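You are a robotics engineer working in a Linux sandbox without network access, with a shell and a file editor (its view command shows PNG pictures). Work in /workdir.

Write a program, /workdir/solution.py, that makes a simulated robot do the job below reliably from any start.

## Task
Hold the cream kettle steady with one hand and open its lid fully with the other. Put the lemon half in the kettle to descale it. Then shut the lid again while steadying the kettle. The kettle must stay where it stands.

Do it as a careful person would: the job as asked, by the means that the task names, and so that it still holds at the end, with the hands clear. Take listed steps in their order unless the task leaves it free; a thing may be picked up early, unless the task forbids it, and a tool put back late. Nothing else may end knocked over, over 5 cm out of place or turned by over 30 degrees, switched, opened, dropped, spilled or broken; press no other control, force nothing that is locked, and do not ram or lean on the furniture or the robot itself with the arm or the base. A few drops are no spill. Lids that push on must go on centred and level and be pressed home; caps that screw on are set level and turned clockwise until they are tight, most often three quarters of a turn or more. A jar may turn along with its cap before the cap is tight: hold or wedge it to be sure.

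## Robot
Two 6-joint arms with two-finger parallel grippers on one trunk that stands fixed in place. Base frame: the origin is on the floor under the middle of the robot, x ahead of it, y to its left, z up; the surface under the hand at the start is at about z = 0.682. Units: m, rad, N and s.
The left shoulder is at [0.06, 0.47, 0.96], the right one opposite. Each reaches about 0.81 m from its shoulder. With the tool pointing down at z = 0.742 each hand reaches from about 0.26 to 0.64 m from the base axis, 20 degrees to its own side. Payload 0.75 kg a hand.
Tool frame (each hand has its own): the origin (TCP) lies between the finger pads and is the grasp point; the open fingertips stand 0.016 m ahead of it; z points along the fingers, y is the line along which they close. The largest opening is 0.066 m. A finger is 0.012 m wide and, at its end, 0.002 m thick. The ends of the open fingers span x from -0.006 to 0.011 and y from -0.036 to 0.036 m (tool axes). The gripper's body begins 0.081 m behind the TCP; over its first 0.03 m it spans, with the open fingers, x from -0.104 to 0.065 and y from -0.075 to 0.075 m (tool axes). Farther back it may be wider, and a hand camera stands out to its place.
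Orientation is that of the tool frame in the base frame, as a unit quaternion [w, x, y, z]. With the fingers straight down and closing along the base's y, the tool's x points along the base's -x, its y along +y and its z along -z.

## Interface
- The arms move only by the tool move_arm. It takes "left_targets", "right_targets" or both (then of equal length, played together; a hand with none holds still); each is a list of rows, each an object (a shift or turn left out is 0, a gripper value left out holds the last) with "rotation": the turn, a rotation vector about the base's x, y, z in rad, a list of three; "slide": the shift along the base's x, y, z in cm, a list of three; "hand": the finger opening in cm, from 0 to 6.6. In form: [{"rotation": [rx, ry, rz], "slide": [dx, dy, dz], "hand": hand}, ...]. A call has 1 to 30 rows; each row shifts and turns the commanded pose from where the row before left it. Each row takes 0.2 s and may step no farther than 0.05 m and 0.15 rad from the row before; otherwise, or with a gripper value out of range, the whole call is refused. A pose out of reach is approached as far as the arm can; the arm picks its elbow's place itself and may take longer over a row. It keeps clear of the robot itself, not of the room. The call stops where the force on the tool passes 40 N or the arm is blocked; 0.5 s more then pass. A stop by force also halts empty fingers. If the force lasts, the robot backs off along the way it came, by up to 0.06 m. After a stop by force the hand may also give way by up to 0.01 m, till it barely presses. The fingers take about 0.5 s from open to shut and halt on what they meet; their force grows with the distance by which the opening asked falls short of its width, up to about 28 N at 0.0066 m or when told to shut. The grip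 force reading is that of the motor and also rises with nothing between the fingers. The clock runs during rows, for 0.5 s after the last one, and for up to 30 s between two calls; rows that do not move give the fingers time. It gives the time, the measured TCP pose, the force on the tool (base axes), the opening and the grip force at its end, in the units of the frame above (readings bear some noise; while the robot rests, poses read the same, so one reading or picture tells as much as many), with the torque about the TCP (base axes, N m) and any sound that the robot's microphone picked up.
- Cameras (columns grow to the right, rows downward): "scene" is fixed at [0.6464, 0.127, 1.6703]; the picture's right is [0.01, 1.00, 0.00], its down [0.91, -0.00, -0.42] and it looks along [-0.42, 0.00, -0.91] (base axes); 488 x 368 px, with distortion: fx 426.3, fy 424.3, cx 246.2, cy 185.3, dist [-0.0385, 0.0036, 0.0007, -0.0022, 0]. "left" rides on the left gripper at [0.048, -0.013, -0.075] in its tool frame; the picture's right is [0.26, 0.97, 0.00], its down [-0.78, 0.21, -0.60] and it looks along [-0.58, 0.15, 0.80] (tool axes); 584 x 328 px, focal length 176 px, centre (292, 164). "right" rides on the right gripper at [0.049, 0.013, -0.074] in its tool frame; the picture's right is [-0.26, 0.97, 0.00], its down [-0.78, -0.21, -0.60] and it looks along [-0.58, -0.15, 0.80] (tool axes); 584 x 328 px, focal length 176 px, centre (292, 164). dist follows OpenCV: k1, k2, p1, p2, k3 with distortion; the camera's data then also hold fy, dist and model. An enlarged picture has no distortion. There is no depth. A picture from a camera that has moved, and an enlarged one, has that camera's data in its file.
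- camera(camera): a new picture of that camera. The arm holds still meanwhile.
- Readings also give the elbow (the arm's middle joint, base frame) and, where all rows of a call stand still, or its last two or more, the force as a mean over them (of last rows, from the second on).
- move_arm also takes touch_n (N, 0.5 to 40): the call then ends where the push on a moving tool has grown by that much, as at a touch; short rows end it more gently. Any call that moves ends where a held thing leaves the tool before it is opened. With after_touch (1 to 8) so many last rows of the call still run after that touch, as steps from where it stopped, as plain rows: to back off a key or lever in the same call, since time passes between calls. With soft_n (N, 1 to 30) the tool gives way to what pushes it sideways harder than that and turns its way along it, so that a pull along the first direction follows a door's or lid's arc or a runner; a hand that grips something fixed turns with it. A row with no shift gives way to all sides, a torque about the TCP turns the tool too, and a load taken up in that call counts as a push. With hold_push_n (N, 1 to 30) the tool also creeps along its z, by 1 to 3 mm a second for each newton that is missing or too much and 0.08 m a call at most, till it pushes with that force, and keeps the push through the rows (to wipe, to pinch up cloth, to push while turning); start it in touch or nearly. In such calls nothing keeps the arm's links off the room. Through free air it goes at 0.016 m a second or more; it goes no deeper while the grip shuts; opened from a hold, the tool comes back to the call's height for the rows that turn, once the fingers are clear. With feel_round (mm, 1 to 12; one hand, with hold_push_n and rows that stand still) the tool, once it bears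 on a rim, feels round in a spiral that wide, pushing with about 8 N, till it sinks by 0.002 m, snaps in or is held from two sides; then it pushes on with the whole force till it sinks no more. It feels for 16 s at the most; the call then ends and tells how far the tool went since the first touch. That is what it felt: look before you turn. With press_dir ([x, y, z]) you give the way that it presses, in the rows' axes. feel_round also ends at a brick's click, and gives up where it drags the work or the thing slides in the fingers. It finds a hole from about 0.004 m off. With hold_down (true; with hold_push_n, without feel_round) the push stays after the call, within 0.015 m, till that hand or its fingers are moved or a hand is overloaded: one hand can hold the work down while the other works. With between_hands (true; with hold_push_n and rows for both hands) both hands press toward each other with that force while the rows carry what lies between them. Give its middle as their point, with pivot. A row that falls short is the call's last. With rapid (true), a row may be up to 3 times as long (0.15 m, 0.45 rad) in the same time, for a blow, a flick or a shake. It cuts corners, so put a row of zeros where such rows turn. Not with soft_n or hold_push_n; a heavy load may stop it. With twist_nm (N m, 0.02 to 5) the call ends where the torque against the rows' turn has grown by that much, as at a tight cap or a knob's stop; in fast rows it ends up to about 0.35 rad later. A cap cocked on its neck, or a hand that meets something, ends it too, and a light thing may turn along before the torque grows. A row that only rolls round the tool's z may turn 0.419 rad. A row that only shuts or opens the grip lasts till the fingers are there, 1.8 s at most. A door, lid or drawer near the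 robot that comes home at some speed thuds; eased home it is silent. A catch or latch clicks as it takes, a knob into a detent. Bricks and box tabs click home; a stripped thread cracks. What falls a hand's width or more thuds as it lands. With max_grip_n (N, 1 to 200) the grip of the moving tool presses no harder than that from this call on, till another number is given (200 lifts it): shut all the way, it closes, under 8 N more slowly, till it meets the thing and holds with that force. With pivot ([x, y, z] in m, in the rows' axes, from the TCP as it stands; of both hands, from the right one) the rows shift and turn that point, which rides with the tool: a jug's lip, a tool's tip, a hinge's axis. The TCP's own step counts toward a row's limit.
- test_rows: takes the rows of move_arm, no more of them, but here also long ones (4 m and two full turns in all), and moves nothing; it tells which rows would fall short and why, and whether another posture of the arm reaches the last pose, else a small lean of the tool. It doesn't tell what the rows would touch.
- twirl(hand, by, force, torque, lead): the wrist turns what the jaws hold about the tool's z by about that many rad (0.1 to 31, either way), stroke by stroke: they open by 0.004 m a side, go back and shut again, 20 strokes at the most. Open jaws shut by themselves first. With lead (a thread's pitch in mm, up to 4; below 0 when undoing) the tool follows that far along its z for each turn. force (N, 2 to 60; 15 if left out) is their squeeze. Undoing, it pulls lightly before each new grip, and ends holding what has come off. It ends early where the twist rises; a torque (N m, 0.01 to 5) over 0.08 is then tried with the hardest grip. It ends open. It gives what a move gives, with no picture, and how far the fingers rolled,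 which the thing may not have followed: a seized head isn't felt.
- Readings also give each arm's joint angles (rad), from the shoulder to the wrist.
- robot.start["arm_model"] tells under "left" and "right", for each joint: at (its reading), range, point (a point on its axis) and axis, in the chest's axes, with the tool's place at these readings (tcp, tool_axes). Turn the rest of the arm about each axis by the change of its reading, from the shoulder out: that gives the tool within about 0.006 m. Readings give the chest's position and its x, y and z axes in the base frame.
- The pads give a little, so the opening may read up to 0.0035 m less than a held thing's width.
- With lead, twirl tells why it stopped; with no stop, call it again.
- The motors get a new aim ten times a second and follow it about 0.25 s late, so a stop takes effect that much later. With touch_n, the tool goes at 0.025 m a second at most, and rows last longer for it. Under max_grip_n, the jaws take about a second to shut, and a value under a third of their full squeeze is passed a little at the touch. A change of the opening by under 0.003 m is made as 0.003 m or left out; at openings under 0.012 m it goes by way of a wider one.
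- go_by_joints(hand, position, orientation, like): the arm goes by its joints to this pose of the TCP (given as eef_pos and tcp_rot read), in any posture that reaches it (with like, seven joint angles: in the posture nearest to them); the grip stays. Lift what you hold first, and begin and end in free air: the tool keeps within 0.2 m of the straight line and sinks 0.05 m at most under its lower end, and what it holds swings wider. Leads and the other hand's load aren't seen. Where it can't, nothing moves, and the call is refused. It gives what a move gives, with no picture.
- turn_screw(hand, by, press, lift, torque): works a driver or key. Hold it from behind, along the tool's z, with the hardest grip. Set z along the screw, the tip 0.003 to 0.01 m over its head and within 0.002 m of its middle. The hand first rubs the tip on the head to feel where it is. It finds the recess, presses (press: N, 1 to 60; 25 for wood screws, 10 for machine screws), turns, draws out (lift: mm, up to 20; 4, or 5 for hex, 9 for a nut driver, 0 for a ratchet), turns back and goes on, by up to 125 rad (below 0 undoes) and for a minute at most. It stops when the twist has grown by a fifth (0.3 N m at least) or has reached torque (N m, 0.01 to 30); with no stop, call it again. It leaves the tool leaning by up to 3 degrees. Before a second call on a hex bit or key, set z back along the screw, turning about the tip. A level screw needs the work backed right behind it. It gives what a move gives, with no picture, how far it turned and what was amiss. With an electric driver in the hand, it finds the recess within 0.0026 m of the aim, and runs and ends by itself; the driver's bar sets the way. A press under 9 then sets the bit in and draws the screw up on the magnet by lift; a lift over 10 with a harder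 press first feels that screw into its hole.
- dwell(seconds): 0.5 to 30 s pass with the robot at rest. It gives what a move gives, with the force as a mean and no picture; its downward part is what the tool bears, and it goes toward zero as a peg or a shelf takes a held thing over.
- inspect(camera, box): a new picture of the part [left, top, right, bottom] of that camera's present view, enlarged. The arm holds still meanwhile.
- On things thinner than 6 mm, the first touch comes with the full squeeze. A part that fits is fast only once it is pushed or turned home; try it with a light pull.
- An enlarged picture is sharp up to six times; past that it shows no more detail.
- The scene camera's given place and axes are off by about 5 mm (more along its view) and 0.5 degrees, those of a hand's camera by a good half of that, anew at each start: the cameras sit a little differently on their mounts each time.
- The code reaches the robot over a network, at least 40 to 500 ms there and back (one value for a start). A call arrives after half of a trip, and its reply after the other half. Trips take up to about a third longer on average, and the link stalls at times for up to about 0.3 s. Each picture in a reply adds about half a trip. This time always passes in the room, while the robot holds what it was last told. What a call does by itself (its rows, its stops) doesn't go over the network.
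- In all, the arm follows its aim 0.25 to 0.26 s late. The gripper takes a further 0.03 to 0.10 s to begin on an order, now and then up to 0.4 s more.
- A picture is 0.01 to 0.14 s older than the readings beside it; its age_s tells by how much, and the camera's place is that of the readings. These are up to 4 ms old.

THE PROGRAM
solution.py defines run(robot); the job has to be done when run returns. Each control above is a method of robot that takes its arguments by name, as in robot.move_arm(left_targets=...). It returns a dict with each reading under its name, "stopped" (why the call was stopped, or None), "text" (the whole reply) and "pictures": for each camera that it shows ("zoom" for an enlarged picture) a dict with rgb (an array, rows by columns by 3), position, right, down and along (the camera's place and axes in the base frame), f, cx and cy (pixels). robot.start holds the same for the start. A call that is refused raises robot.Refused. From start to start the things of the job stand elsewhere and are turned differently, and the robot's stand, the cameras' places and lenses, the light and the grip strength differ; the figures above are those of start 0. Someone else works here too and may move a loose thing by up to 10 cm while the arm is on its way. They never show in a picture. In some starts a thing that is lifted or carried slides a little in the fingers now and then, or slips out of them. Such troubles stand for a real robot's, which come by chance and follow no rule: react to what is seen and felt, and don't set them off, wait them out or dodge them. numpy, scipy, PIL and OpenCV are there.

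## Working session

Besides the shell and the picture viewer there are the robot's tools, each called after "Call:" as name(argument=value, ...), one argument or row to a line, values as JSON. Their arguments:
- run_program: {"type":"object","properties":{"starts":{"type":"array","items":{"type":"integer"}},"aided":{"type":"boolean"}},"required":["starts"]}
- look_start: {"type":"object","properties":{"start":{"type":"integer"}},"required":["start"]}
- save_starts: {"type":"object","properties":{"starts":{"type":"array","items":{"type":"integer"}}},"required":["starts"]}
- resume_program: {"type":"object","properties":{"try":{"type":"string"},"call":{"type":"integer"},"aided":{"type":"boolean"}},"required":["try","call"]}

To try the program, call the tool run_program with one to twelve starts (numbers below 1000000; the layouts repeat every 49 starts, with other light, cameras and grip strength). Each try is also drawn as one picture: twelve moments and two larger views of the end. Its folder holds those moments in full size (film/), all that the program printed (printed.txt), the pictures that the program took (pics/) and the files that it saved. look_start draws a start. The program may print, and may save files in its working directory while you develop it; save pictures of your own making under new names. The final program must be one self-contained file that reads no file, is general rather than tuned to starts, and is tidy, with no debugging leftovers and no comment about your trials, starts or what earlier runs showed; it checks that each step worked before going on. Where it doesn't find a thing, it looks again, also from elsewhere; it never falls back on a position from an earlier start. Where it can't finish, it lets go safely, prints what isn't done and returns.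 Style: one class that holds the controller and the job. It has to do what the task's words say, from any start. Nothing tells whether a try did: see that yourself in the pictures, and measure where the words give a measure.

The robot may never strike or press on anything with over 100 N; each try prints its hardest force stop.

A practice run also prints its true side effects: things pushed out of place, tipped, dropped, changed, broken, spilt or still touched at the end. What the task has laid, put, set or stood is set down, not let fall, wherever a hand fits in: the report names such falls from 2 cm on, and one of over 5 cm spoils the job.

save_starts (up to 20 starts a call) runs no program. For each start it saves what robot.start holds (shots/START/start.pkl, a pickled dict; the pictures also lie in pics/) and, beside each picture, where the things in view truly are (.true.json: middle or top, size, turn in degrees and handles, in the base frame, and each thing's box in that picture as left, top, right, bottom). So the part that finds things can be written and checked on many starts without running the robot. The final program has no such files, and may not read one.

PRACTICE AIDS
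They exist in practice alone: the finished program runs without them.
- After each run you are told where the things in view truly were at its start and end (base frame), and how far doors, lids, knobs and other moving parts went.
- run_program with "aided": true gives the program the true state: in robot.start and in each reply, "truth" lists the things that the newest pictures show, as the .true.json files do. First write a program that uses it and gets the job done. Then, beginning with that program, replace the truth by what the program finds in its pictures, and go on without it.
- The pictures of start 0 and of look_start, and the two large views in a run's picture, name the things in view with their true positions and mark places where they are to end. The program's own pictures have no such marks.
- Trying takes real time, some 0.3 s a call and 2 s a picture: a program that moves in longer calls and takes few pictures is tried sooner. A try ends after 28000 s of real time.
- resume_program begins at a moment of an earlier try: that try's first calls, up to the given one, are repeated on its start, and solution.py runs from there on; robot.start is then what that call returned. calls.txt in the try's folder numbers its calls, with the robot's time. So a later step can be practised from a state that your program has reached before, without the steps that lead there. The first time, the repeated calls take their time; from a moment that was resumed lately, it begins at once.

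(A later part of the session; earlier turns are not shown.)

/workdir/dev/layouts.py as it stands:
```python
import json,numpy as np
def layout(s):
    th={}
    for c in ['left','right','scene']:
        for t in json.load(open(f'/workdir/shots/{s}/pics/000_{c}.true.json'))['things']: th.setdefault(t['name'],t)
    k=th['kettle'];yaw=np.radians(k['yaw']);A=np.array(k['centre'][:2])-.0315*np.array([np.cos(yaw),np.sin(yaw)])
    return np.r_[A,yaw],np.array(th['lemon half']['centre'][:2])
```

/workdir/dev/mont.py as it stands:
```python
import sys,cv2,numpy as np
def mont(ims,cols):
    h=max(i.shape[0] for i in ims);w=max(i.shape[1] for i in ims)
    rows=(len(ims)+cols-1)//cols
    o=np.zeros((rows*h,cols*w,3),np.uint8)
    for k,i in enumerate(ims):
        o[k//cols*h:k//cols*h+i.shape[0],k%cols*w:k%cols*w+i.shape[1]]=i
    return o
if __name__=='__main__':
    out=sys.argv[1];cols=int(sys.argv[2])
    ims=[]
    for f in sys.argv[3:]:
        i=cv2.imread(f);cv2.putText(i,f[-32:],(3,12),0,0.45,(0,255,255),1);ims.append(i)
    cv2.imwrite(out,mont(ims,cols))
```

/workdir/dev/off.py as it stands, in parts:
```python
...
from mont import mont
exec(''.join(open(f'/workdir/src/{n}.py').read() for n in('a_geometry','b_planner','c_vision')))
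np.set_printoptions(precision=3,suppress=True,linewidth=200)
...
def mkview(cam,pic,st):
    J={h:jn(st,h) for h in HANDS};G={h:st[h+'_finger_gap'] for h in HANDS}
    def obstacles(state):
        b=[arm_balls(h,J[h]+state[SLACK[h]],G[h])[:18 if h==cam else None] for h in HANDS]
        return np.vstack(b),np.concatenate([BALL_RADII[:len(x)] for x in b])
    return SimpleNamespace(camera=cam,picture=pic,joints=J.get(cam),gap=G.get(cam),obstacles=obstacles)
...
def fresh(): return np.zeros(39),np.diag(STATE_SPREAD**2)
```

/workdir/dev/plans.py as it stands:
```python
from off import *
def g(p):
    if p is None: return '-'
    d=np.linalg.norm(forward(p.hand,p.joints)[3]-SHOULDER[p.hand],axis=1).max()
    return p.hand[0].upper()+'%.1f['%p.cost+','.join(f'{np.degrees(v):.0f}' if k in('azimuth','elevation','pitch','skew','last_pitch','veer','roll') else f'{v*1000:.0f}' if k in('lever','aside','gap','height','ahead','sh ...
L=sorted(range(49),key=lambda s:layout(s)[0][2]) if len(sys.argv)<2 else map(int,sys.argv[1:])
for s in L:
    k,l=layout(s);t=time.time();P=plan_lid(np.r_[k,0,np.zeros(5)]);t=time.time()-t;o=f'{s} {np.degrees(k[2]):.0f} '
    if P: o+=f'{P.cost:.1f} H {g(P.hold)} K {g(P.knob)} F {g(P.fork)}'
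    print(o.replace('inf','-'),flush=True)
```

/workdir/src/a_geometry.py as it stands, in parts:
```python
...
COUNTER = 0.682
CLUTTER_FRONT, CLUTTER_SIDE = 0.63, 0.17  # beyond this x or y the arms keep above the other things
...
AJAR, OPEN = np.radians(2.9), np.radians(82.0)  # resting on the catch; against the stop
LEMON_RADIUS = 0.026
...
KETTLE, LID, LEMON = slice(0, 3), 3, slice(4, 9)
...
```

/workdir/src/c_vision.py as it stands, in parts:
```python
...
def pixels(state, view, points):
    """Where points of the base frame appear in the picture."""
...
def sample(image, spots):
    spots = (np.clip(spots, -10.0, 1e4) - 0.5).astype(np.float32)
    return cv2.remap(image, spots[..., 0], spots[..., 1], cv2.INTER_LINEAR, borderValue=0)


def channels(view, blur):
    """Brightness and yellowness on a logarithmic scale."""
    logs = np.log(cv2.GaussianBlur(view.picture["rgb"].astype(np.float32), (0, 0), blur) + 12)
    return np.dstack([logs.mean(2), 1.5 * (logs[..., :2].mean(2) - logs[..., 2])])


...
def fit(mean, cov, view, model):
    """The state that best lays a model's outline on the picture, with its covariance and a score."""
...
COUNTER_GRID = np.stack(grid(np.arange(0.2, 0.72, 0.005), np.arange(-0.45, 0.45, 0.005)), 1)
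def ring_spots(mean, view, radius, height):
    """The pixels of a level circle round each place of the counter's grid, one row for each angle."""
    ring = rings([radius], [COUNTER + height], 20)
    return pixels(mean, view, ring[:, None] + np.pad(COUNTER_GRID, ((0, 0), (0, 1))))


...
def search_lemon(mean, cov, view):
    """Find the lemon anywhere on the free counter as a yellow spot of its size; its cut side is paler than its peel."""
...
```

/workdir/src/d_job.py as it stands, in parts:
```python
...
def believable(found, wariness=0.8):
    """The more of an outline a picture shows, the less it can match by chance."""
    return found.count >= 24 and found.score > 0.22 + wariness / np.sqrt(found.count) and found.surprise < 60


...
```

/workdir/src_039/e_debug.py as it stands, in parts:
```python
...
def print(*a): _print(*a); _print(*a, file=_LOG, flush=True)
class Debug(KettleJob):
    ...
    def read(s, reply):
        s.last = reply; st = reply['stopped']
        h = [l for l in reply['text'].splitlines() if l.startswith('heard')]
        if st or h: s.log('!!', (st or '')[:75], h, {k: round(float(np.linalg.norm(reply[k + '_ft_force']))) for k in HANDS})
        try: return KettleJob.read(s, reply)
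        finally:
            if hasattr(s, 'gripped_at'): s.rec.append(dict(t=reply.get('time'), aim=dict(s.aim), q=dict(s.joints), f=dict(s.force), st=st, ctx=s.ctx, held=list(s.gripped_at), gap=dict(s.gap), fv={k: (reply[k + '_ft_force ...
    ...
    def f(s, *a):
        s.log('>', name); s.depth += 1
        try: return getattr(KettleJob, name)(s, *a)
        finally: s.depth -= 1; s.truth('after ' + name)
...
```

```bash
cd /workdir && cat src/e_debug.py
```

```text
import time as _t, pickle as _p
np.set_printoptions(precision=3, suppress=True, linewidth=200)
_LOG = open('log.txt', 'w'); _print = print
def print(*a): _print(*a); _print(*a, file=_LOG, flush=True)
class Debug(KettleJob):
    n = 0; depth = 0; last = None; rec = []; ctx = ''; views = []; tr = None
    def log(s, *a): _print('%5.0f' % s.last.get('time', 0), ' ' * s.depth, *a, flush=True, file=_LOG)
    def read(s, reply):
        s.last = reply; st = reply['stopped']
        h = [l for l in reply['text'].splitlines() if l.startswith('heard')]
        if st or h: s.log('!!', (st or '')[:75], h, {k: round(float(np.linalg.norm(reply[k + '_ft_force']))) for k in HANDS})
        try: return KettleJob.read(s, reply)
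        finally:
            if hasattr(s, 'gripped_at'): s.rec.append(dict(t=reply.get('time'), aim=dict(s.aim), q=dict(s.joints), f=dict(s.force), st=st, ctx=s.ctx, held=list(s.gripped_at), gap=dict(s.gap), fv={k: (reply[k + '_ft_force'], reply[k + '_wrist_torque']) for k in HANDS}))
    def truth(s, tag=''):
        if 'truth' not in s.robot.start: return
        th = {t['name']: t for t in s.robot.camera(camera='scene')['truth']}; o = tag; s.tr = th
        if 'kettle' in th: k = th['kettle']; o += ' K %s %s tilt %s' % (k['centre'][:2], k['yaw'], k['tilt'])
        if 'kettle lid' in th: o += ' lid %s' % th['kettle lid']['now']
        if 'lemon half' in th: k = th['lemon half']; o += ' L %s tilt %s' % (k['centre'], k['tilt'])
        s.log('TRUE', o)
    def view(s, camera, picture=None):
        s.v = v = KettleJob.view(s, camera, picture); s.n += 1
        pic = dict(v.picture); pic['rgb'] = cv2.imencode('.png', pic['rgb'])[1]
        s.views.append(dict(n=s.n, camera=camera, picture=pic, joints=dict(s.joints), gaps=dict(s.gap), carrier=s.carrier, mean=s.mean.copy(), cov=s.cov.copy(), truth=s.tr))
        return v
    def adopt(s, f):
        ok = KettleJob.adopt(s, f); v = s.v
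        if f.score:
            s.log('see %d %s %.2f n%d s%.0f %s K %s lid %.1f L %s' % (s.n, v.camera, f.score, f.count, f.surprise, ('ok' if ok else 'BAD') + (' lw%.2f' % f.lid_score if f.lid_score else ''), f.mean[:3], np.degrees(f.mean[3]), f.mean[4:9]), np.round(f.mean[SLACK[v.camera]] * 1e3) if v.camera != 'scene' else '')
        else: s.log('see %d %s nothing' % (s.n, v.camera))
        im = (255 * (v.picture['rgb'][:, :, ::-1] / 255.) ** .7).astype(np.uint8).copy(); st = f.mean if f.score else s.mean
        for m, c in ((kettle_outline, (0, 0, 255)), (lemon_outline, (255, 0, 0))) + (((finger_outline, (0, 255, 0)),) if v.camera != 'scene' else ()):
            for u in visible_outline(st, v, m)[1]: cv2.circle(im, (int(u[0] * 16 - 8), int(u[1] * 16 - 8)), 12, c, -1, shift=4)
        cv2.imwrite('v%02d.jpg' % s.n, im)
        return ok
    def move(s, hand, p, t, **k):
        c = s.calls; KettleJob.move(s, hand, p, t, **k)
        s.log('move', hand[0], 'err', np.round((s.tool(hand)[0] - p) * 1e3, 1), 'calls', s.calls - c, 'F%.0f' % s.force[hand], 'strain %.1f' % (1e3 * np.linalg.norm(s.strain(hand))))
    calls = 0
    def drive(s, *a):
        s.calls += 1; s.ctx = ('drive', a[0], a[2] if len(a) > 2 else 0)
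        try: return KettleJob.drive(s, *a)
        finally: s.ctx = ''
    def swing_to(s, h, j):
        try: KettleJob.swing_to(s, h, j)
        except s.robot.Refused as e: s.log('!! refused', s.joints[h], j, str(e)[:200]); raise
        s.rec[-1].update(aim=dict(s.aim), ctx=('swing', h, 0))
    def lean(s, hand, f):
        r = KettleJob.lean(s, hand, f)
        s.log('lean', hand[0], np.array(f), 'moved', np.round((forward(hand, s.joints[hand])[0] - forward(hand, s.gripped_at[hand])[0]) @ spin(2, s.mean[2]) * 1e3, 1), 'F%.0f' % s.force[hand], 'gap', s.gap[hand]); return r
    def set_gap(s, hand, gap, *a):
        KettleJob.set_gap(s, hand, gap, *a); s.log('gap', hand[0], gap, '->', s.gap[hand], s.last[hand + '_grasp_force'])
    def follow(s, hand, p, t, pace=0.008):
        KettleJob.follow(s, hand, p, t, pace)
        if pace != 0.015: s.log('follow', hand[0], 'err', np.round((s.tool(hand)[0] - p.reshape(-1, 3)[-1]) @ spin(2, s.mean[2]) * 1e3, 1), 'F%.0f' % s.force[hand], 'strain', np.round(s.strain(hand) @ spin(2, s.mean[2]) * 1e3, 1)); s.truth()
    def approach(s, plan, *a):
        if not hasattr(plan, 'grip'): s.log('knob', {k: round(float(v), 2) for k, v in s.plan.knob.grip.items()})
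        if hasattr(plan, 'grip'): s.log('plan', plan.hand, '%.1f' % plan.cost, {k: round(float(np.degrees(v) if k in ('azimuth', 'elevation', 'pitch', 'skew', 'last_pitch', 'veer', 'roll', 'dip') else v), 3) for k, v in plan.grip.items()})
        return KettleJob.approach(s, plan, *a)
def _wrap(name):
    def f(s, *a):
        s.log('>', name); s.depth += 1
        try: return getattr(KettleJob, name)(s, *a)
        finally: s.depth -= 1; s.truth('after ' + name)
    setattr(Debug, name, f)
for _n in 'hold_kettle grip_knob free_catch get_under_lid lift_with_finger open_lid pick_lemon nudge_lemon shift_lemon drop_lemon lower_with_fingers lower_by_knob search_from press_home shut_lid recover'.split(): _wrap(_n)
def run(robot):
    t = _t.time(); d = Debug(robot)
    try: d.run()
    finally: _p.dump(d.rec, open('rec.pkl', 'wb')); _p.dump(d.views, open('views.pkl', 'wb')); print('real %.0f s, robot %.0f s' % (_t.time() - t, d.last['time']))
```

```bash
cd /workdir && python - <<'EOF'
p='src/e_debug.py';s=open(p).read()
s=s.replace("    t = _t.time(); d = Debug(robot)\n","    t = _t.time()\n    if len(robot.start.get('pictures') or {}) < 3: robot.start['pictures'] = {c: robot.camera(camera=c)['pictures'][c] for c in ('scene', 'left', 'right')}\n    d = Debug(robot)\n")
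open(p,'w').write(s)
EOF
./build.sh
```

```text
(no output)
```

Call:
resume_program(
  try="041_start3076",
  call=83,
  aided=true,
)

```text
start 3076: the program ran to its end; ended at 394 s after 176 calls; force stops 0; side effects: none; picture: runs/042_start3076/film.png
truly, at the start (base frame, m): kettle middle [0.472, 0.138, 0.78], turned 101.0 degrees; kettle lid middle [0.477, 0.11, 0.881], turned to -0.0 degrees (shut 0.0, open 82.0); lemon half middle [0.56, -0.095, 0.695], turned -147.0 degrees; lid middle [0.57, 0.315, 0.777], turned -81.0 degrees
truly, at the end (base frame, m): kettle middle [0.473, 0.138, 0.78], turned 100.0 degrees; kettle lid middle [0.478, 0.11, 0.881], turned to -0.0 degrees (shut 0.0, open 82.0); lid middle [0.57, 0.315, 0.777], turned -81.0 degrees
truly, parts that move: kettle lid turns from 0 (shut) to 82 (open) degrees: -0 at the start, -0 to 82 on the way, -0 at the end; kettle switch turns from 0 (shut) to 14 (open) degrees: -0 at the start, -0 to -0 on the way, 0 at the end; toaster browning dial turns from 0 (shut) to 180 (open) degrees: 90 at the start, 90 to 90 on the way, 90 at the end; toaster lever slides from 0 (shut) to 60 (open) mm: -0 at the start, -0 to -0 on the way, -0 at the end; left ring knob turns from 0 (shut) to 160 (open) degrees: 0 at the start, 0 to 0 on the way, 0 at the end; match box lid turns from 0 (shut) to 88 (open) degrees: -0 at the start, -0 to -0 on the way, -0 at the end; igniter button slides from 0 (shut) to 4 (open) mm: -0 at the start, -0 to -0 on the way, -0 at the end
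Done.
real 841 s, robot 394 s
```

```bash
cd /workdir && grep -v "move . err\|gap \|lean" runs/042_start3076/log.txt | cut -c1-200 | head -120
```

```text
  128  see 1 left 0.53 n56 s4 ok K [0. 0. 0.] lid 0.0 L [0. 0. 0. 0. 0.] [-0.  0.  0.  0. -0. -0.]
  128  see 2 right 0.77 n56 s1 ok K [0. 0. 0.] lid 0.0 L [0. 0. 0. 0. 0.] [0. 0. 0. 0. 0. 0.]
  128  see 3 scene 0.47 n297 s1 ok lw0.46 K [0.483 0.103 1.757] lid -0.0 L [0. 0. 0. 0. 0.] 
  128  see 4 left 0.51 n56 s3 ok K [0.483 0.103 1.757] lid -0.0 L [0. 0. 0. 0. 0.] [ 0.  0.  0. -0. -0. -0.]
  128  see 5 right 0.76 n56 s1 ok K [0.483 0.103 1.757] lid -0.0 L [0. 0. 0. 0. 0.] [-0.  0.  0.  0. -0. -0.]
  128  see 7 scene 0.48 n297 s0 ok lw0.48 K [0.483 0.102 1.756] lid -0.0 L [0. 0. 0. 0. 0.] 
  128  see 8 scene 0.53 n328 s2 ok lw0.45 K [0.481 0.104 1.748] lid 82.3 L [0. 0. 0. 0. 0.] 
  128  > open_lid
  128  TRUE after open_lid K [0.473, 0.138] 100.0 tilt 0 lid 81.8 L [0.611, -0.043, 0.695] tilt 0
  128  see 9 scene 0.66 n55 s0 ok K [0.481 0.104 1.748] lid 82.0 L [ 0.614 -0.044  0.     0.     0.   ] 
  128  see 10 scene 0.66 n55 s0 ok K [0.481 0.104 1.747] lid 82.0 L [ 0.614 -0.044  0.     0.     0.   ] 
  128  see 11 scene 0.53 n327 s0 ok lw0.47 K [0.481 0.104 1.747] lid 82.2 L [ 0.614 -0.044  0.     0.     0.   ] 
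  128  > nudge_lemon
  128   plan right 246.4 {'azimuth': 200.0, 'elevation': 44.0, 'flip': -1.0, 'way': -0.045}
  151   see 12 right 0.78 n61 s3 ok K [0.483 0.106 1.749] lid 82.0 L [ 0.616 -0.042 -0.     0.    -0.   ] [ -3. -15.   7.  27.  50.  14.]
  155   see 13 right 0.75 n50 s3 ok K [0.482 0.106 1.749] lid 82.0 L [ 0.613 -0.042 -0.     0.    -0.   ] [-11. -14.  11.  26.  32.   4.]
  157   see 14 right 0.69 n37 s1 ok K [0.482 0.106 1.748] lid 82.0 L [ 0.612 -0.042 -0.     0.    -0.   ] [-13. -13.  13.  24.  27.  10.]
  162   follow r err [-0.6 -0.9  1.6] F24 strain [ 0.4  1.1 -1.1]
  162   TRUE  K [0.473, 0.138] 100.0 tilt 0 lid 81.8 L [0.613, -0.053, 0.695] tilt 0
  162  TRUE after nudge_lemon K [0.473, 0.138] 100.0 tilt 0 lid 81.8 L [0.613, -0.053, 0.695] tilt 0
  173  see 15 scene 0.69 n55 s0 ok K [0.482 0.106 1.748] lid 82.0 L [ 0.616 -0.052  0.     0.     0.   ] 
  173  see 16 scene 0.65 n55 s0 ok K [0.482 0.106 1.748] lid 82.0 L [ 0.616 -0.052 -0.     0.    -0.   ] 
  173  see 17 scene 0.54 n327 s0 ok lw0.47 K [0.482 0.106 1.748] lid 82.2 L [ 0.616 -0.052  0.     0.    -0.   ] 
  173  > nudge_lemon
  173   plan right 144.9 {'azimuth': 240.0, 'elevation': 44.0, 'flip': -1.0, 'way': 0.045}
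  186   see 18 right 0.80 n61 s7 ok K [0.482 0.107 1.749] lid 82.0 L [ 0.617 -0.05  -0.     0.    -0.   ] [-31. -18.  13.  92.  -8.   9.]
  189   see 19 right 0.75 n53 s1 ok K [0.482 0.107 1.748] lid 82.0 L [ 0.616 -0.05  -0.     0.    -0.   ] [-31. -14.  13.  91.  -8.  17.]
  192   see 20 right 0.71 n41 s0 ok K [0.482 0.107 1.748] lid 82.0 L [ 0.616 -0.051 -0.     0.    -0.   ] [-31. -13.  13.  91.  -8.  15.]
  199   follow r err [-1.7 -0.7  8.2] F26 strain [ 1.5 -0.2  1.1]
  199   TRUE  K [0.473, 0.138] 100.0 tilt 0 lid 81.8 L [0.582, -0.042, 0.695] tilt 0
  199  TRUE after nudge_lemon K [0.473, 0.138] 100.0 tilt 0 lid 81.8 L [0.582, -0.042, 0.695] tilt 0
  209  see 21 scene 0.63 n55 s0 ok K [0.482 0.107 1.748] lid 82.0 L [ 0.586 -0.04   0.     0.     0.   ] 
  209  see 22 scene 0.64 n55 s0 ok K [0.482 0.108 1.748] lid 82.0 L [ 0.586 -0.04   0.     0.    -0.   ] 
  209  see 23 scene 0.54 n326 s0 ok lw0.48 K [0.482 0.108 1.749] lid 82.2 L [ 0.586 -0.04   0.     0.    -0.   ] 
  209  > pick_lemon
  209   plan right 29.6 {'place': 21.0, 'azimuth': 210.0, 'flip': -1.0, 'elevation': 53.0, 'dip': 18.0, 'roll': -180.0, 'x': 0.464, 'y': -0.037}
  224   see 24 right 0.77 n62 s2 ok K [0.483 0.108 1.748] lid 82.0 L [ 0.588 -0.039 -0.     0.    -0.   ] [-31. -18.  15.  83.  -7.  25.]
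  227   see 25 right 0.71 n62 s1 ok K [0.482 0.108 1.748] lid 82.0 L [ 0.587 -0.04   0.     0.    -0.   ] [-31. -16.  15.  84.  -8.  22.]
  229   see 26 right 0.66 n58 s0 ok K [0.482 0.108 1.748] lid 82.0 L [ 0.586 -0.041  0.     0.    -0.   ] [-31. -15.  16.  83.  -8.  22.]
  231   follow r err [ 0.6 -1.1  1.9] F21 strain [ 0.5 -0.2  0.1]
  231   TRUE  K [0.473, 0.138] 100.0 tilt 0 lid 81.8 L [0.582, -0.042, 0.695] tilt 0
  234  TRUE after pick_lemon K [0.473, 0.138] 100.0 tilt 0 lid 81.8 L [0.581, -0.041, 0.695] tilt 0
  234  > shift_lemon
  254   follow r err [ 0.4  0.4 -1.3] F16 strain [0. 0. 0.]
  254   TRUE  K [0.473, 0.138] 100.0 tilt 0 lid 81.8 L [0.451, -0.046, 0.708] tilt 92
  255  TRUE after shift_lemon K [0.473, 0.138] 100.0 tilt 0 lid 81.8 L [0.42, -0.06, 0.697] tilt 148
  266  see 27 scene 0.71 n55 s2 ok K [0.482 0.108 1.748] lid 82.0 L [ 0.439 -0.054 -0.176 -0.095  1.   ] 
  266  see 28 scene 0.74 n103 s1 ok K [0.482 0.107 1.748] lid 82.0 L [ 0.438 -0.053 -0.034  0.086  1.   ] 
  266  see 29 scene 0.54 n326 s0 ok lw0.47 K [0.482 0.107 1.748] lid 82.2 L [ 0.438 -0.053 -0.034  0.083  1.   ] 
  266  > pick_lemon
  266   plan right 0.6 {'azimuth': 190.0, 'elevation': 57.0, 'flip': 1.0}
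  276   see 30 right 0.50 n112 s1 ok K [0.482 0.108 1.748] lid 82.0 L [ 0.438 -0.053 -0.116  0.136  1.   ] [-29. -19.  19.  82.  -8.  24.]
  278   see 31 right 0.49 n112 s0 ok K [0.482 0.108 1.748] lid 82.0 L [ 0.438 -0.052 -0.122  0.149  1.   ] [-30. -18.  18.  82.  -8.  24.]
  280   see 32 right 0.46 n115 s1 ok K [0.482 0.108 1.748] lid 82.0 L [ 0.437 -0.053 -0.135  0.167  1.   ] [-30. -15.  19.  82.  -8.  23.]
  282   follow r err [ 1.  -0.9  1.5] F13 strain [-0.5  0.3 -1.2]
  282   TRUE  K [0.473, 0.138] 100.0 tilt 0 lid 81.8 L [0.431, -0.055, 0.695] tilt 167
  285  TRUE after pick_lemon K [0.473, 0.138] 100.0 tilt 0 lid 81.8 L [0.43, -0.055, 0.695] tilt 167
  285  > drop_lemon
  287   plan right 3.7 {'azimuth': 110.0, 'elevation': 25.0, 'flip': 1.0, 'height': 0.012, 'ahead': 0.008, 'shy': 0.012, 'roll': 0.0}
  296   see 33 right 0.48 n103 s1 ok lw0.45 K [0.483 0.108 1.748] lid 81.9 L [ 0.437 -0.053 -0.111  0.178  1.   ] [-30. -17.  18.  90.  -9.  53.]
  300   see 34 right 0.51 n95 s2 ok lw0.49 K [0.483 0.108 1.746] lid 81.9 L [ 0.437 -0.052 -0.108  0.179  1.   ] [-32. -16.  18.  95.  -9.  57.]
  303   see 35 right 0.47 n79 s1 ok lw0.52 K [0.483 0.108 1.745] lid 81.9 L [ 0.437 -0.052 -0.108  0.179  1.   ] [-33. -16.  18.  97. -12.  58.]
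  305   follow r err [-1.1 -1.4 -0.8] F4 strain [-0.1  0.1 -0.2]
  305   TRUE  K [0.473, 0.138] 100.0 tilt 0 lid 81.8 L [0.47, 0.09, 0.876] tilt 159
  309  TRUE after drop_lemon K [0.473, 0.138] 100.0 tilt 0 lid 81.8 L [0.478, 0.09, 0.709] tilt 180
  317  see 36 scene nothing
  317  > shut_lid
  317   > hold_kettle
  317    plan left 1.0 {'at': 16.0, 'azimuth': 0.0, 'elevation': 36.0, 'flip': 1.0, 'roll': 0.0, 'shy': -0.003}
  320    see 37 left 0.61 n179 s1 ok K [0.483 0.108 1.746] lid 81.9 L [ 0.437 -0.053 -0.108  0.179  1.   ] [  8. -12.  -7.  31.  10.  -1.]
  323    see 38 left 0.51 n160 s2 ok K [0.483 0.108 1.746] lid 81.9 L [ 0.437 -0.053 -0.108  0.179  1.   ] [ 9. -7. -3. 26.  7.  7.]
  328   TRUE after hold_kettle K [0.473, 0.138] 100.0 tilt 0 lid 81.8 L [0.477, 0.091, 0.709] tilt 180
  328   see 39 scene 0.54 n283 s0 ok lw0.47 K [0.483 0.108 1.753] lid 82.4 L [ 0.437 -0.053 -0.108  0.179  1.   ] 
  328   > lower_with_fingers
  328    knob {'azimuth': 1.88, 'elevation': 0.52, 'follow': 0.0, 'flip': 1.0, 'sweep': 0.2}
  336    see 40 right 0.48 n132 s0 ok lw0.48 K [0.483 0.108 1.753] lid 82.1 L [ 0.437 -0.053 -0.108  0.179  1.   ] [-32. -16.  19.  99. -14.  57.]
  339    see 41 right 0.57 n89 s1 ok lw0.54 K [0.483 0.108 1.752] lid 82.1 L [ 0.437 -0.052 -0.108  0.179  1.   ] [-31. -13.  18.  98. -14.  55.]
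  348    follow r err [-0.6 -0.2 -0.8] F30 strain [ 0.3 -0.1  0.8]
  348    TRUE  K [0.473, 0.138] 100.0 tilt 0 lid 46.4
  352    follow r err [-0.6  0.1 -1. ] F31 strain [0. 0. 0.]
  352    TRUE  K [0.473, 0.138] 100.0 tilt 0 lid 9.8
  355    follow r err [ 0.1 -0.   2.4] F30 strain [-0.1  0.   0.1]
  355    TRUE  K [0.473, 0.138] 100.0 tilt 0 lid 2.9
  358    see 42 scene 0.58 n258 s0 ok lw0.54 K [0.482 0.108 1.755] lid 3.4 L [ 0.437 -0.052 -0.108  0.179  1.   ] 
  358   TRUE after lower_with_fingers K [0.473, 0.138] 100.0 tilt 0 lid 2.9
  358   > grip_knob
  358    knob {'azimuth': 1.88, 'elevation': 0.52, 'follow': 0.0, 'flip': 1.0, 'sweep': 0.2}
  364    see 43 right 0.36 n110 s4 ok lw0.27 K [0.482 0.108 1.752] lid 1.6 L [ 0.436 -0.053 -0.109  0.179  1.   ] [-33. -17.  18.  94. -10.  60.]
  368    see 44 right 0.32 n111 s1 ok lw0.31 K [0.482 0.108 1.753] lid 1.7 L [ 0.437 -0.052 -0.108  0.178  1.   ] [-33. -15.  18.  93.  -8.  62.]
  371   TRUE after grip_knob K [0.473, 0.138] 100.0 tilt 0 lid 2.8
  371   > press_home
  374    !!  ['heard: click'] {'left': 15, 'right': 16}
  374   TRUE after press_home K [0.473, 0.138] 100.0 tilt 0 lid -0.0
  380   see 45 right 0.42 n121 s3 ok lw0.39 K [0.482 0.108 1.752] lid -0.9 L [ 0.437 -0.052 -0.108  0.178  1.   ] [-33. -16.  17.  93. -12.  60.]
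  380  TRUE after shut_lid K [0.473, 0.138] 100.0 tilt 0 lid -0.0
Done.
real 841 s, robot 394 s
```

View /workdir/runs/042_start3076/film.png

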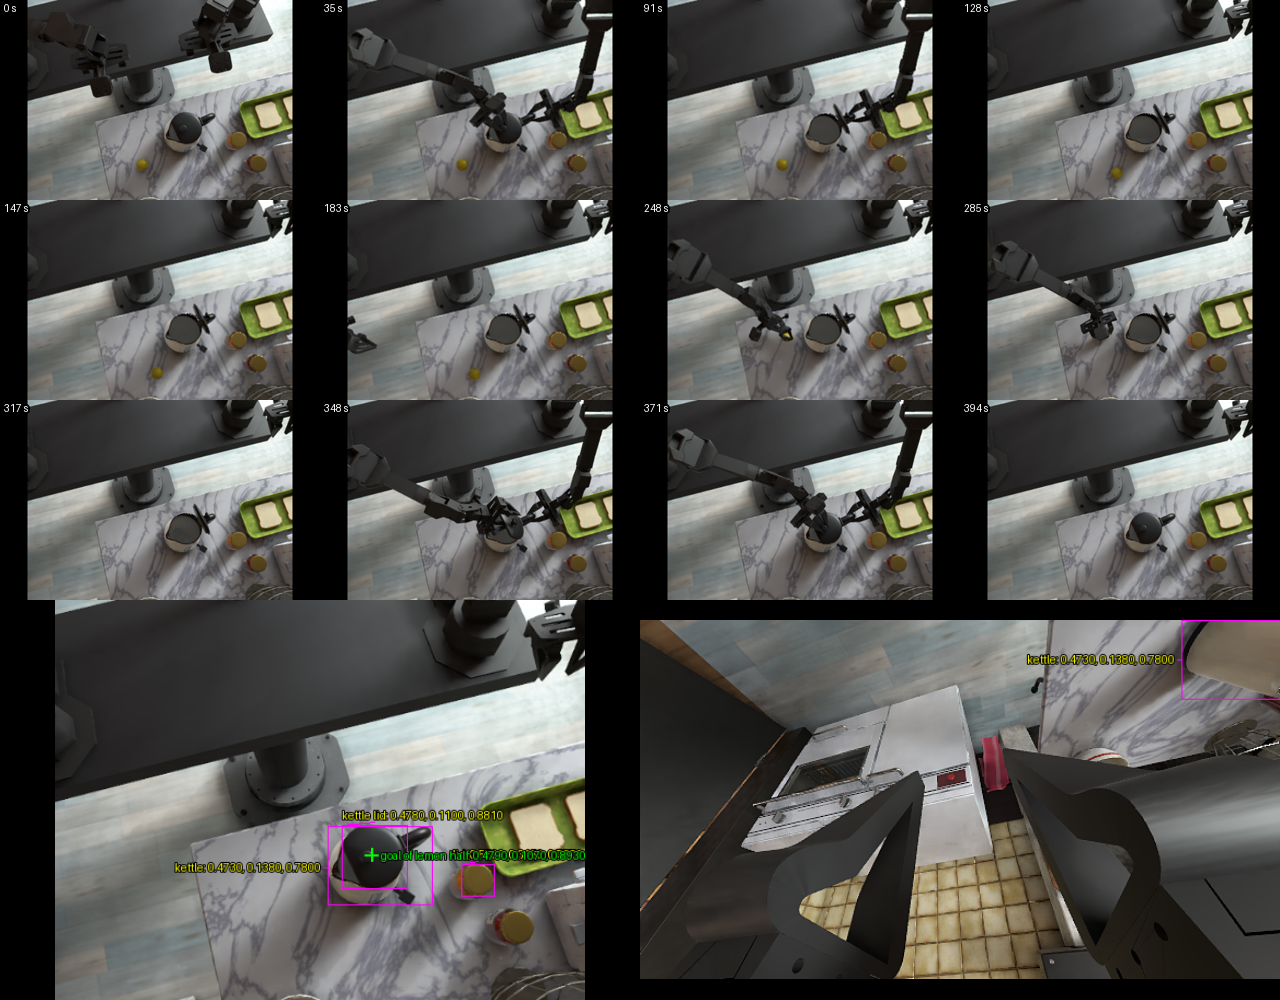

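```bash
cd /workdir/dev && cat proof.py; grep -n "COUNTER_GRID =" -A2 ../src/c_vision.py; ls ../runs/041_start3040/pics | tail -8; cat ../runs/041_start3040/pics/$(ls ../runs/041_start3040/pics | grep scene.json | tail -1) | head -c 700; ls ../shots | wc -l; ls ../runs | wc -l
```

```text
import sys,glob,os,cv2,numpy as np
sys.path.insert(0,'/workdir/dev')
from mont import mont
ims=[]
for r in sorted(glob.glob(f'/workdir/runs/{sys.argv[1]}_start*')):
    p=sorted(glob.glob(r+'/pics/*.png'))
    k=max(i for i,f in enumerate(p) if f.endswith('scene.png'))
    j=max(i for i in range(k) if p[i].endswith(('left.png','right.png')))
    z=[f for f in p[k:] if f.endswith('zoom.png')][0]
    a=cv2.resize(cv2.imread(p[j])[:,100:484],(234,200)); b=cv2.resize(cv2.imread(z),(200,200))
    c=cv2.resize(cv2.imread(sorted(glob.glob(r+'/film/*.png'))[-1]),(265,200))
    im=(255*(np.hstack([a,b,c])/255.)**.75).astype(np.uint8)
    cv2.putText(im,r.split('start')[-1],(3,14),0,.55,(0,255,255),2); ims.append(im)
cv2.imwrite('/tmp/proof.png',mont(ims,2))
285:COUNTER_GRID = np.stack(grid(np.arange(0.2, 0.72, 0.005), np.arange(-0.45, 0.45, 0.005)), 1)
286-
287-
227_zoom.json
227_zoom.png
231_left.json
231_left.png
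233_left.json
233_left.png
245_left.json
245_left.png
{"position": [0.7858, -0.1596, 1.6974], "right": [0.3862, 0.9224, 0.0], "down": [0.8199, -0.3433, -0.4581], "along": [-0.4226, 0.1769, -0.8889], "f": 424.8, "cx": 246.2, "cy": 185.3, "fy": 422.8, "dist": [-0.0385, 0.0036, 0.0007, -0.0022, 0], "model": "radial", "age_s": 0.045}49
212
```

```bash
cd /workdir/dev && cat > t_fp.py <<'EOF'
from off import *
import glob
def load(f):
    d=json.load(open(f[:-3]+'json'));d['rgb']=cv2.imread(f)[:,:,::-1]
    for k in('position','right','down','along'): d[k]=np.array(d[k])
    return SimpleNamespace(camera='scene',picture=d,joints=None,gap=None,obstacles=lambda s:(np.zeros((1,3)),np.zeros(1)))
def con(view):
    mean=fresh()[0];yellow=channels(view,1.0)[...,1]
    inside,outside=(sample(yellow,ring_spots(mean,view,r,0.016)) for r in(0.012,0.038))
    return np.percentile(inside,30,axis=0)-np.maximum(np.percentile(outside,70,axis=0),0.0)
new=(COUNTER_GRID<[CLUTTER_FRONT+2*LEMON_RADIUS,CLUTTER_SIDE]).all(1);old=(COUNTER_GRID<[.63,.17]).all(1)
R=[]
for r in sorted(glob.glob('/workdir/runs/0[234]*_start*')):
    p=sorted(glob.glob(r+'/pics/*scene.png'))
    if not p: continue
    c=con(load(p[-1]));R.append((c[new&~old].max(),c[old].max(),r[14:],COUNTER_GRID[(c*(new&~old)).argmax()],COUNTER_GRID[(c*old).argmax()]))
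print(len(R),'layouts',len({int(r[2].split('start')[1])%49 for r in R}))
for r in sorted(R,key=lambda r:-r[0])[:14]: print(r)
print('old')
for r in sorted([r for r in R if r[1]<.6],key=lambda r:-r[1])[:8]: print(r)
R=[]
for s in range(49):
    st=pickle.load(open(f'/workdir/shots/{s}/start.pkl','rb'));c=con(mkview('scene',st['pictures']['scene'],st));R.append((c[new&~old].max(),s,COUNTER_GRID[(c*(new&~old)).argmax()]))
for r in sorted(R,key=lambda r:-r[0])[:8]: print(r)
EOF
python t_fp.py
```

```text
182 layouts 49
(np.float32(0.3565715), np.float32(0.13244753), '024_start32', array([ 0.68 , -0.005]), array([0.335, 0.125]))
(np.float32(0.356109), np.float32(0.16725865), '039_start1041', array([ 0.675, -0.17 ]), array([ 0.58 , -0.035]))
(np.float32(0.3473486), np.float32(0.11465783), '029_start18', array([ 0.675, -0.03 ]), array([0.475, 0.065]))
(np.float32(0.31330922), np.float32(0.111538105), '035_start45', array([ 0.67 , -0.105]), array([0.52 , 0.115]))
(np.float32(0.30656698), np.float32(1.7339973), '032_start45', array([ 0.68, -0.09]), array([ 0.38 , -0.185]))
(np.float32(0.30600846), np.float32(1.7330711), '033_start45', array([ 0.68, -0.09]), array([ 0.38 , -0.185]))
(np.float32(0.30559847), np.float32(1.7944427), '034_start45', array([ 0.68, -0.09]), array([ 0.335, -0.135]))
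(np.float32(0.29492235), np.float32(0.21186851), '024_start3', array([ 0.645, -0.095]), array([ 0.3  , -0.125]))
(np.float32(0.29315013), np.float32(0.24044374), '037_start130', array([ 0.66 , -0.075]), array([0.335, 0.095]))
(np.float32(0.28998587), np.float32(0.28534347), '039_start1053', array([ 0.665, -0.155]), array([0.33, 0.16]))
(np.float32(0.2860412), np.float32(0.16631667), '022_start45', array([ 0.67, -0.12]), array([ 0.375, -0.125]))
(np.float32(0.28335083), np.float32(0.2301977), '023_start36', array([ 0.665, -0.03 ]), array([0.225, 0.045]))
(np.float32(0.27842674), np.float32(1.7778352), '034_start12', array([ 0.65, -0.22]), array([ 0.425, -0.12 ]))
(np.float32(0.27765432), np.float32(0.14617729), '024_start43', array([ 0.68, -0.07]), array([0.545, 0.13 ]))
old
(np.float32(0.061330825), np.float32(0.55523366), '024_start4', array([ 0.675, -0.12 ]), array([0.35, 0.  ]))
(np.float32(0.032122806), np.float32(0.5081641), '027_start35', array([ 0.65, -0.13]), array([ 0.405, -0.015]))
(np.float32(0.05630857), np.float32(0.45141584), '041_start3040', array([ 0.675, -0.235]), array([0.445, 0.155]))
(np.float32(0.0), np.float32(0.43846777), '039_start1073', array([ 0.2 , -0.45]), array([0.285, 0.14 ]))
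(np.float32(0.06922515), np.float32(0.42916077), '022_start1', array([0.655, 0.12 ]), array([ 0.445, -0.195]))
(np.float32(0.14853495), np.float32(0.42373106), '031_start13', array([ 0.665, -0.17 ]), array([0.325, 0.115]))
(np.float32(0.09293434), np.float32(0.42193976), '039_start1057', array([ 0.68 , -0.125]), array([0.32, 0.11]))
(np.float32(0.0), np.float32(0.4028253), '041_start3068', array([ 0.2 , -0.45]), array([0.28 , 0.145]))
(np.float32(0.35146287), 18, array([ 0.67 , -0.035]))
(np.float32(0.30907452), 19, array([ 0.64 , -0.095]))
(np.float32(0.30119962), 45, array([ 0.68, -0.09]))
(np.float32(0.29873723), 32, array([ 0.68 , -0.005]))
(np.float32(0.2872811), 3, array([ 0.645, -0.095]))
(np.float32(0.27525818), 36, array([ 0.665, -0.03 ]))
(np.float32(0.2640338), 43, array([ 0.68 , -0.065]))
(np.float32(0.26067585), 46, array([ 0.675, -0.2  ]))
```

```bash
cd /workdir/dev && (python plans.py > /tmp/plans_new.txt 2>&1 &) ; mkdir -p /tmp/old && sed 's#/workdir/src/#/workdir/src_039/#' off.py > /tmp/old/off.py && sed 's/P=plan_lid(np.r_\[k,0,np.zeros(5)\])/P=plan_lid(k)/' plans.py > /tmp/old/plans.py && cd /tmp/old && timeout 560 python plans.py > /tmp/plans_old.txt; sleep 10; wc -l /tmp/plans_*.txt; diff /tmp/plans_old.txt /tmp/plans_new.txt
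```

```text
   49 /tmp/plans_after.txt
   49 /tmp/plans_before.txt
   49 /tmp/plans_new.txt
   49 /tmp/plans_old.txt
  196 total
```

```bash
cd /workdir/dev && cat > t_fp2.py <<'EOF'
src=open('t_fp.py').read().split("R=[]")[0];exec(src)
exec(open('/workdir/src/d_job.py').read().split('class KettleJob')[0])
for r in '024_start32 039_start1041 029_start18 035_start45 024_start4 027_start35 041_start3040 039_start1073 022_start1 031_start13 039_start1057 041_start3068'.split():
    v=load(sorted(glob.glob(f'/workdir/runs/{r}/pics/*scene.png'))[-1]);m,c=fresh()
    m[:3]=layout(int(r.split('start')[1])%49)[0];m[3]=OPEN;c[:3,:3]=np.diag([.008,.008,.05])**2
    f=fit(m,c,v,kettle_outline);f=search_lemon(f.mean,f.cov,v)
    print(r,'%.2f'%f.score,f.count,'need %.2f'%(.22+.8/np.sqrt(max(f.count,1))),believable(f),f.score and f.mean[LEMON])
# contrast of a real lemon lying cut side up
out=[]
for r in sorted(glob.glob('/workdir/runs/0[34]*_start*')):
    p=sorted(glob.glob(r+'/pics/*scene.png'))
    if len(p)<4 or 'Done.' not in open(r+'/printed.txt').read(): continue
    c=con(load(p[-2]));out.append((round(float(c[new].max()),2),r[14:]))
print(sorted(out)[:15])
EOF
python t_fp2.py
```

```text
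024_start32 0.29 25 need 0.38 False [ 0.684 -0.013  0.222 -0.41   1.   ]
039_start1041 0.18 28 need 0.37 False [ 0.677 -0.178  0.45   0.006  1.   ]
029_start18 0.17 33 need 0.36 False [ 0.673 -0.026  0.452  0.003  1.   ]
035_start45 0.00 0 need 1.02 False 0.0
024_start4 0.59 55 need 0.33 True [ 0.355  0.006 -0.264 -0.103  1.   ]
027_start35 0.25 62 need 0.32 False [ 0.404 -0.017 -0.233 -0.371  1.   ]
041_start3040 0.27 33 need 0.36 False [ 0.435  0.165 -0.471  0.076  1.   ]
039_start1073 0.58 19 need 0.40 False [ 0.288  0.13  -0.246 -0.403  1.   ]
022_start1 0.37 63 need 0.32 True [ 0.443 -0.182 -0.253  0.446  1.   ]
031_start13 0.47 26 need 0.38 True [ 0.33   0.111 -0.497 -0.081  1.   ]
039_start1057 0.00 0 need 1.02 False 0.0
041_start3068 0.00 0 need 1.02 False 0.0
[(0.07, '037_start100'), (0.08, '031_start31'), (0.08, '037_start141'), (0.09, '031_start34'), (0.09, '035_start24'), (0.1, '036_start53'), (0.1, '038_start231'), (0.11, '035_start48'), (0.11, '037_start107'), (0.11, '037_start123'), (0.11, '038_start167'), (0.12, '036_start58'), (0.12, '036_start76'), (0.12, '038_start172'), (0.12, '042_start3076')]
```

```bash
cd /workdir/dev && cat > t_fp3.py <<'EOF'
src=open('t_fp.py').read().split("R=[]")[0];exec(src)
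ims=[]
for r in '024_start32 039_start1041 029_start18 041_start3040 039_start1073 031_start13 039_start1057 041_start3068'.split():
    v=load(sorted(glob.glob(f'/workdir/runs/{r}/pics/*scene.png'))[-1]);c=con(v)*new;p=COUNTER_GRID[c.argmax()]
    u=pixels(fresh()[0],v,np.r_[p,COUNTER+.016][None])[0]
    im=(255*(v.picture['rgb'][:,:,::-1]/255.)**.7).astype(np.uint8).copy();cv2.circle(im,tuple(int(x) for x in u),20,(0,0,255),1)
    cv2.putText(im,r+' %.2f'%c.max(),(3,14),0,.5,(0,255,255));ims.append(cv2.resize(im,(390,294)))
cv2.imwrite('/tmp/fp.png',mont(ims,4))
EOF
python t_fp3.py; cat ../runs/031_start13/printed.txt
```

```text
Done.
real 965 s, robot 287 s
```

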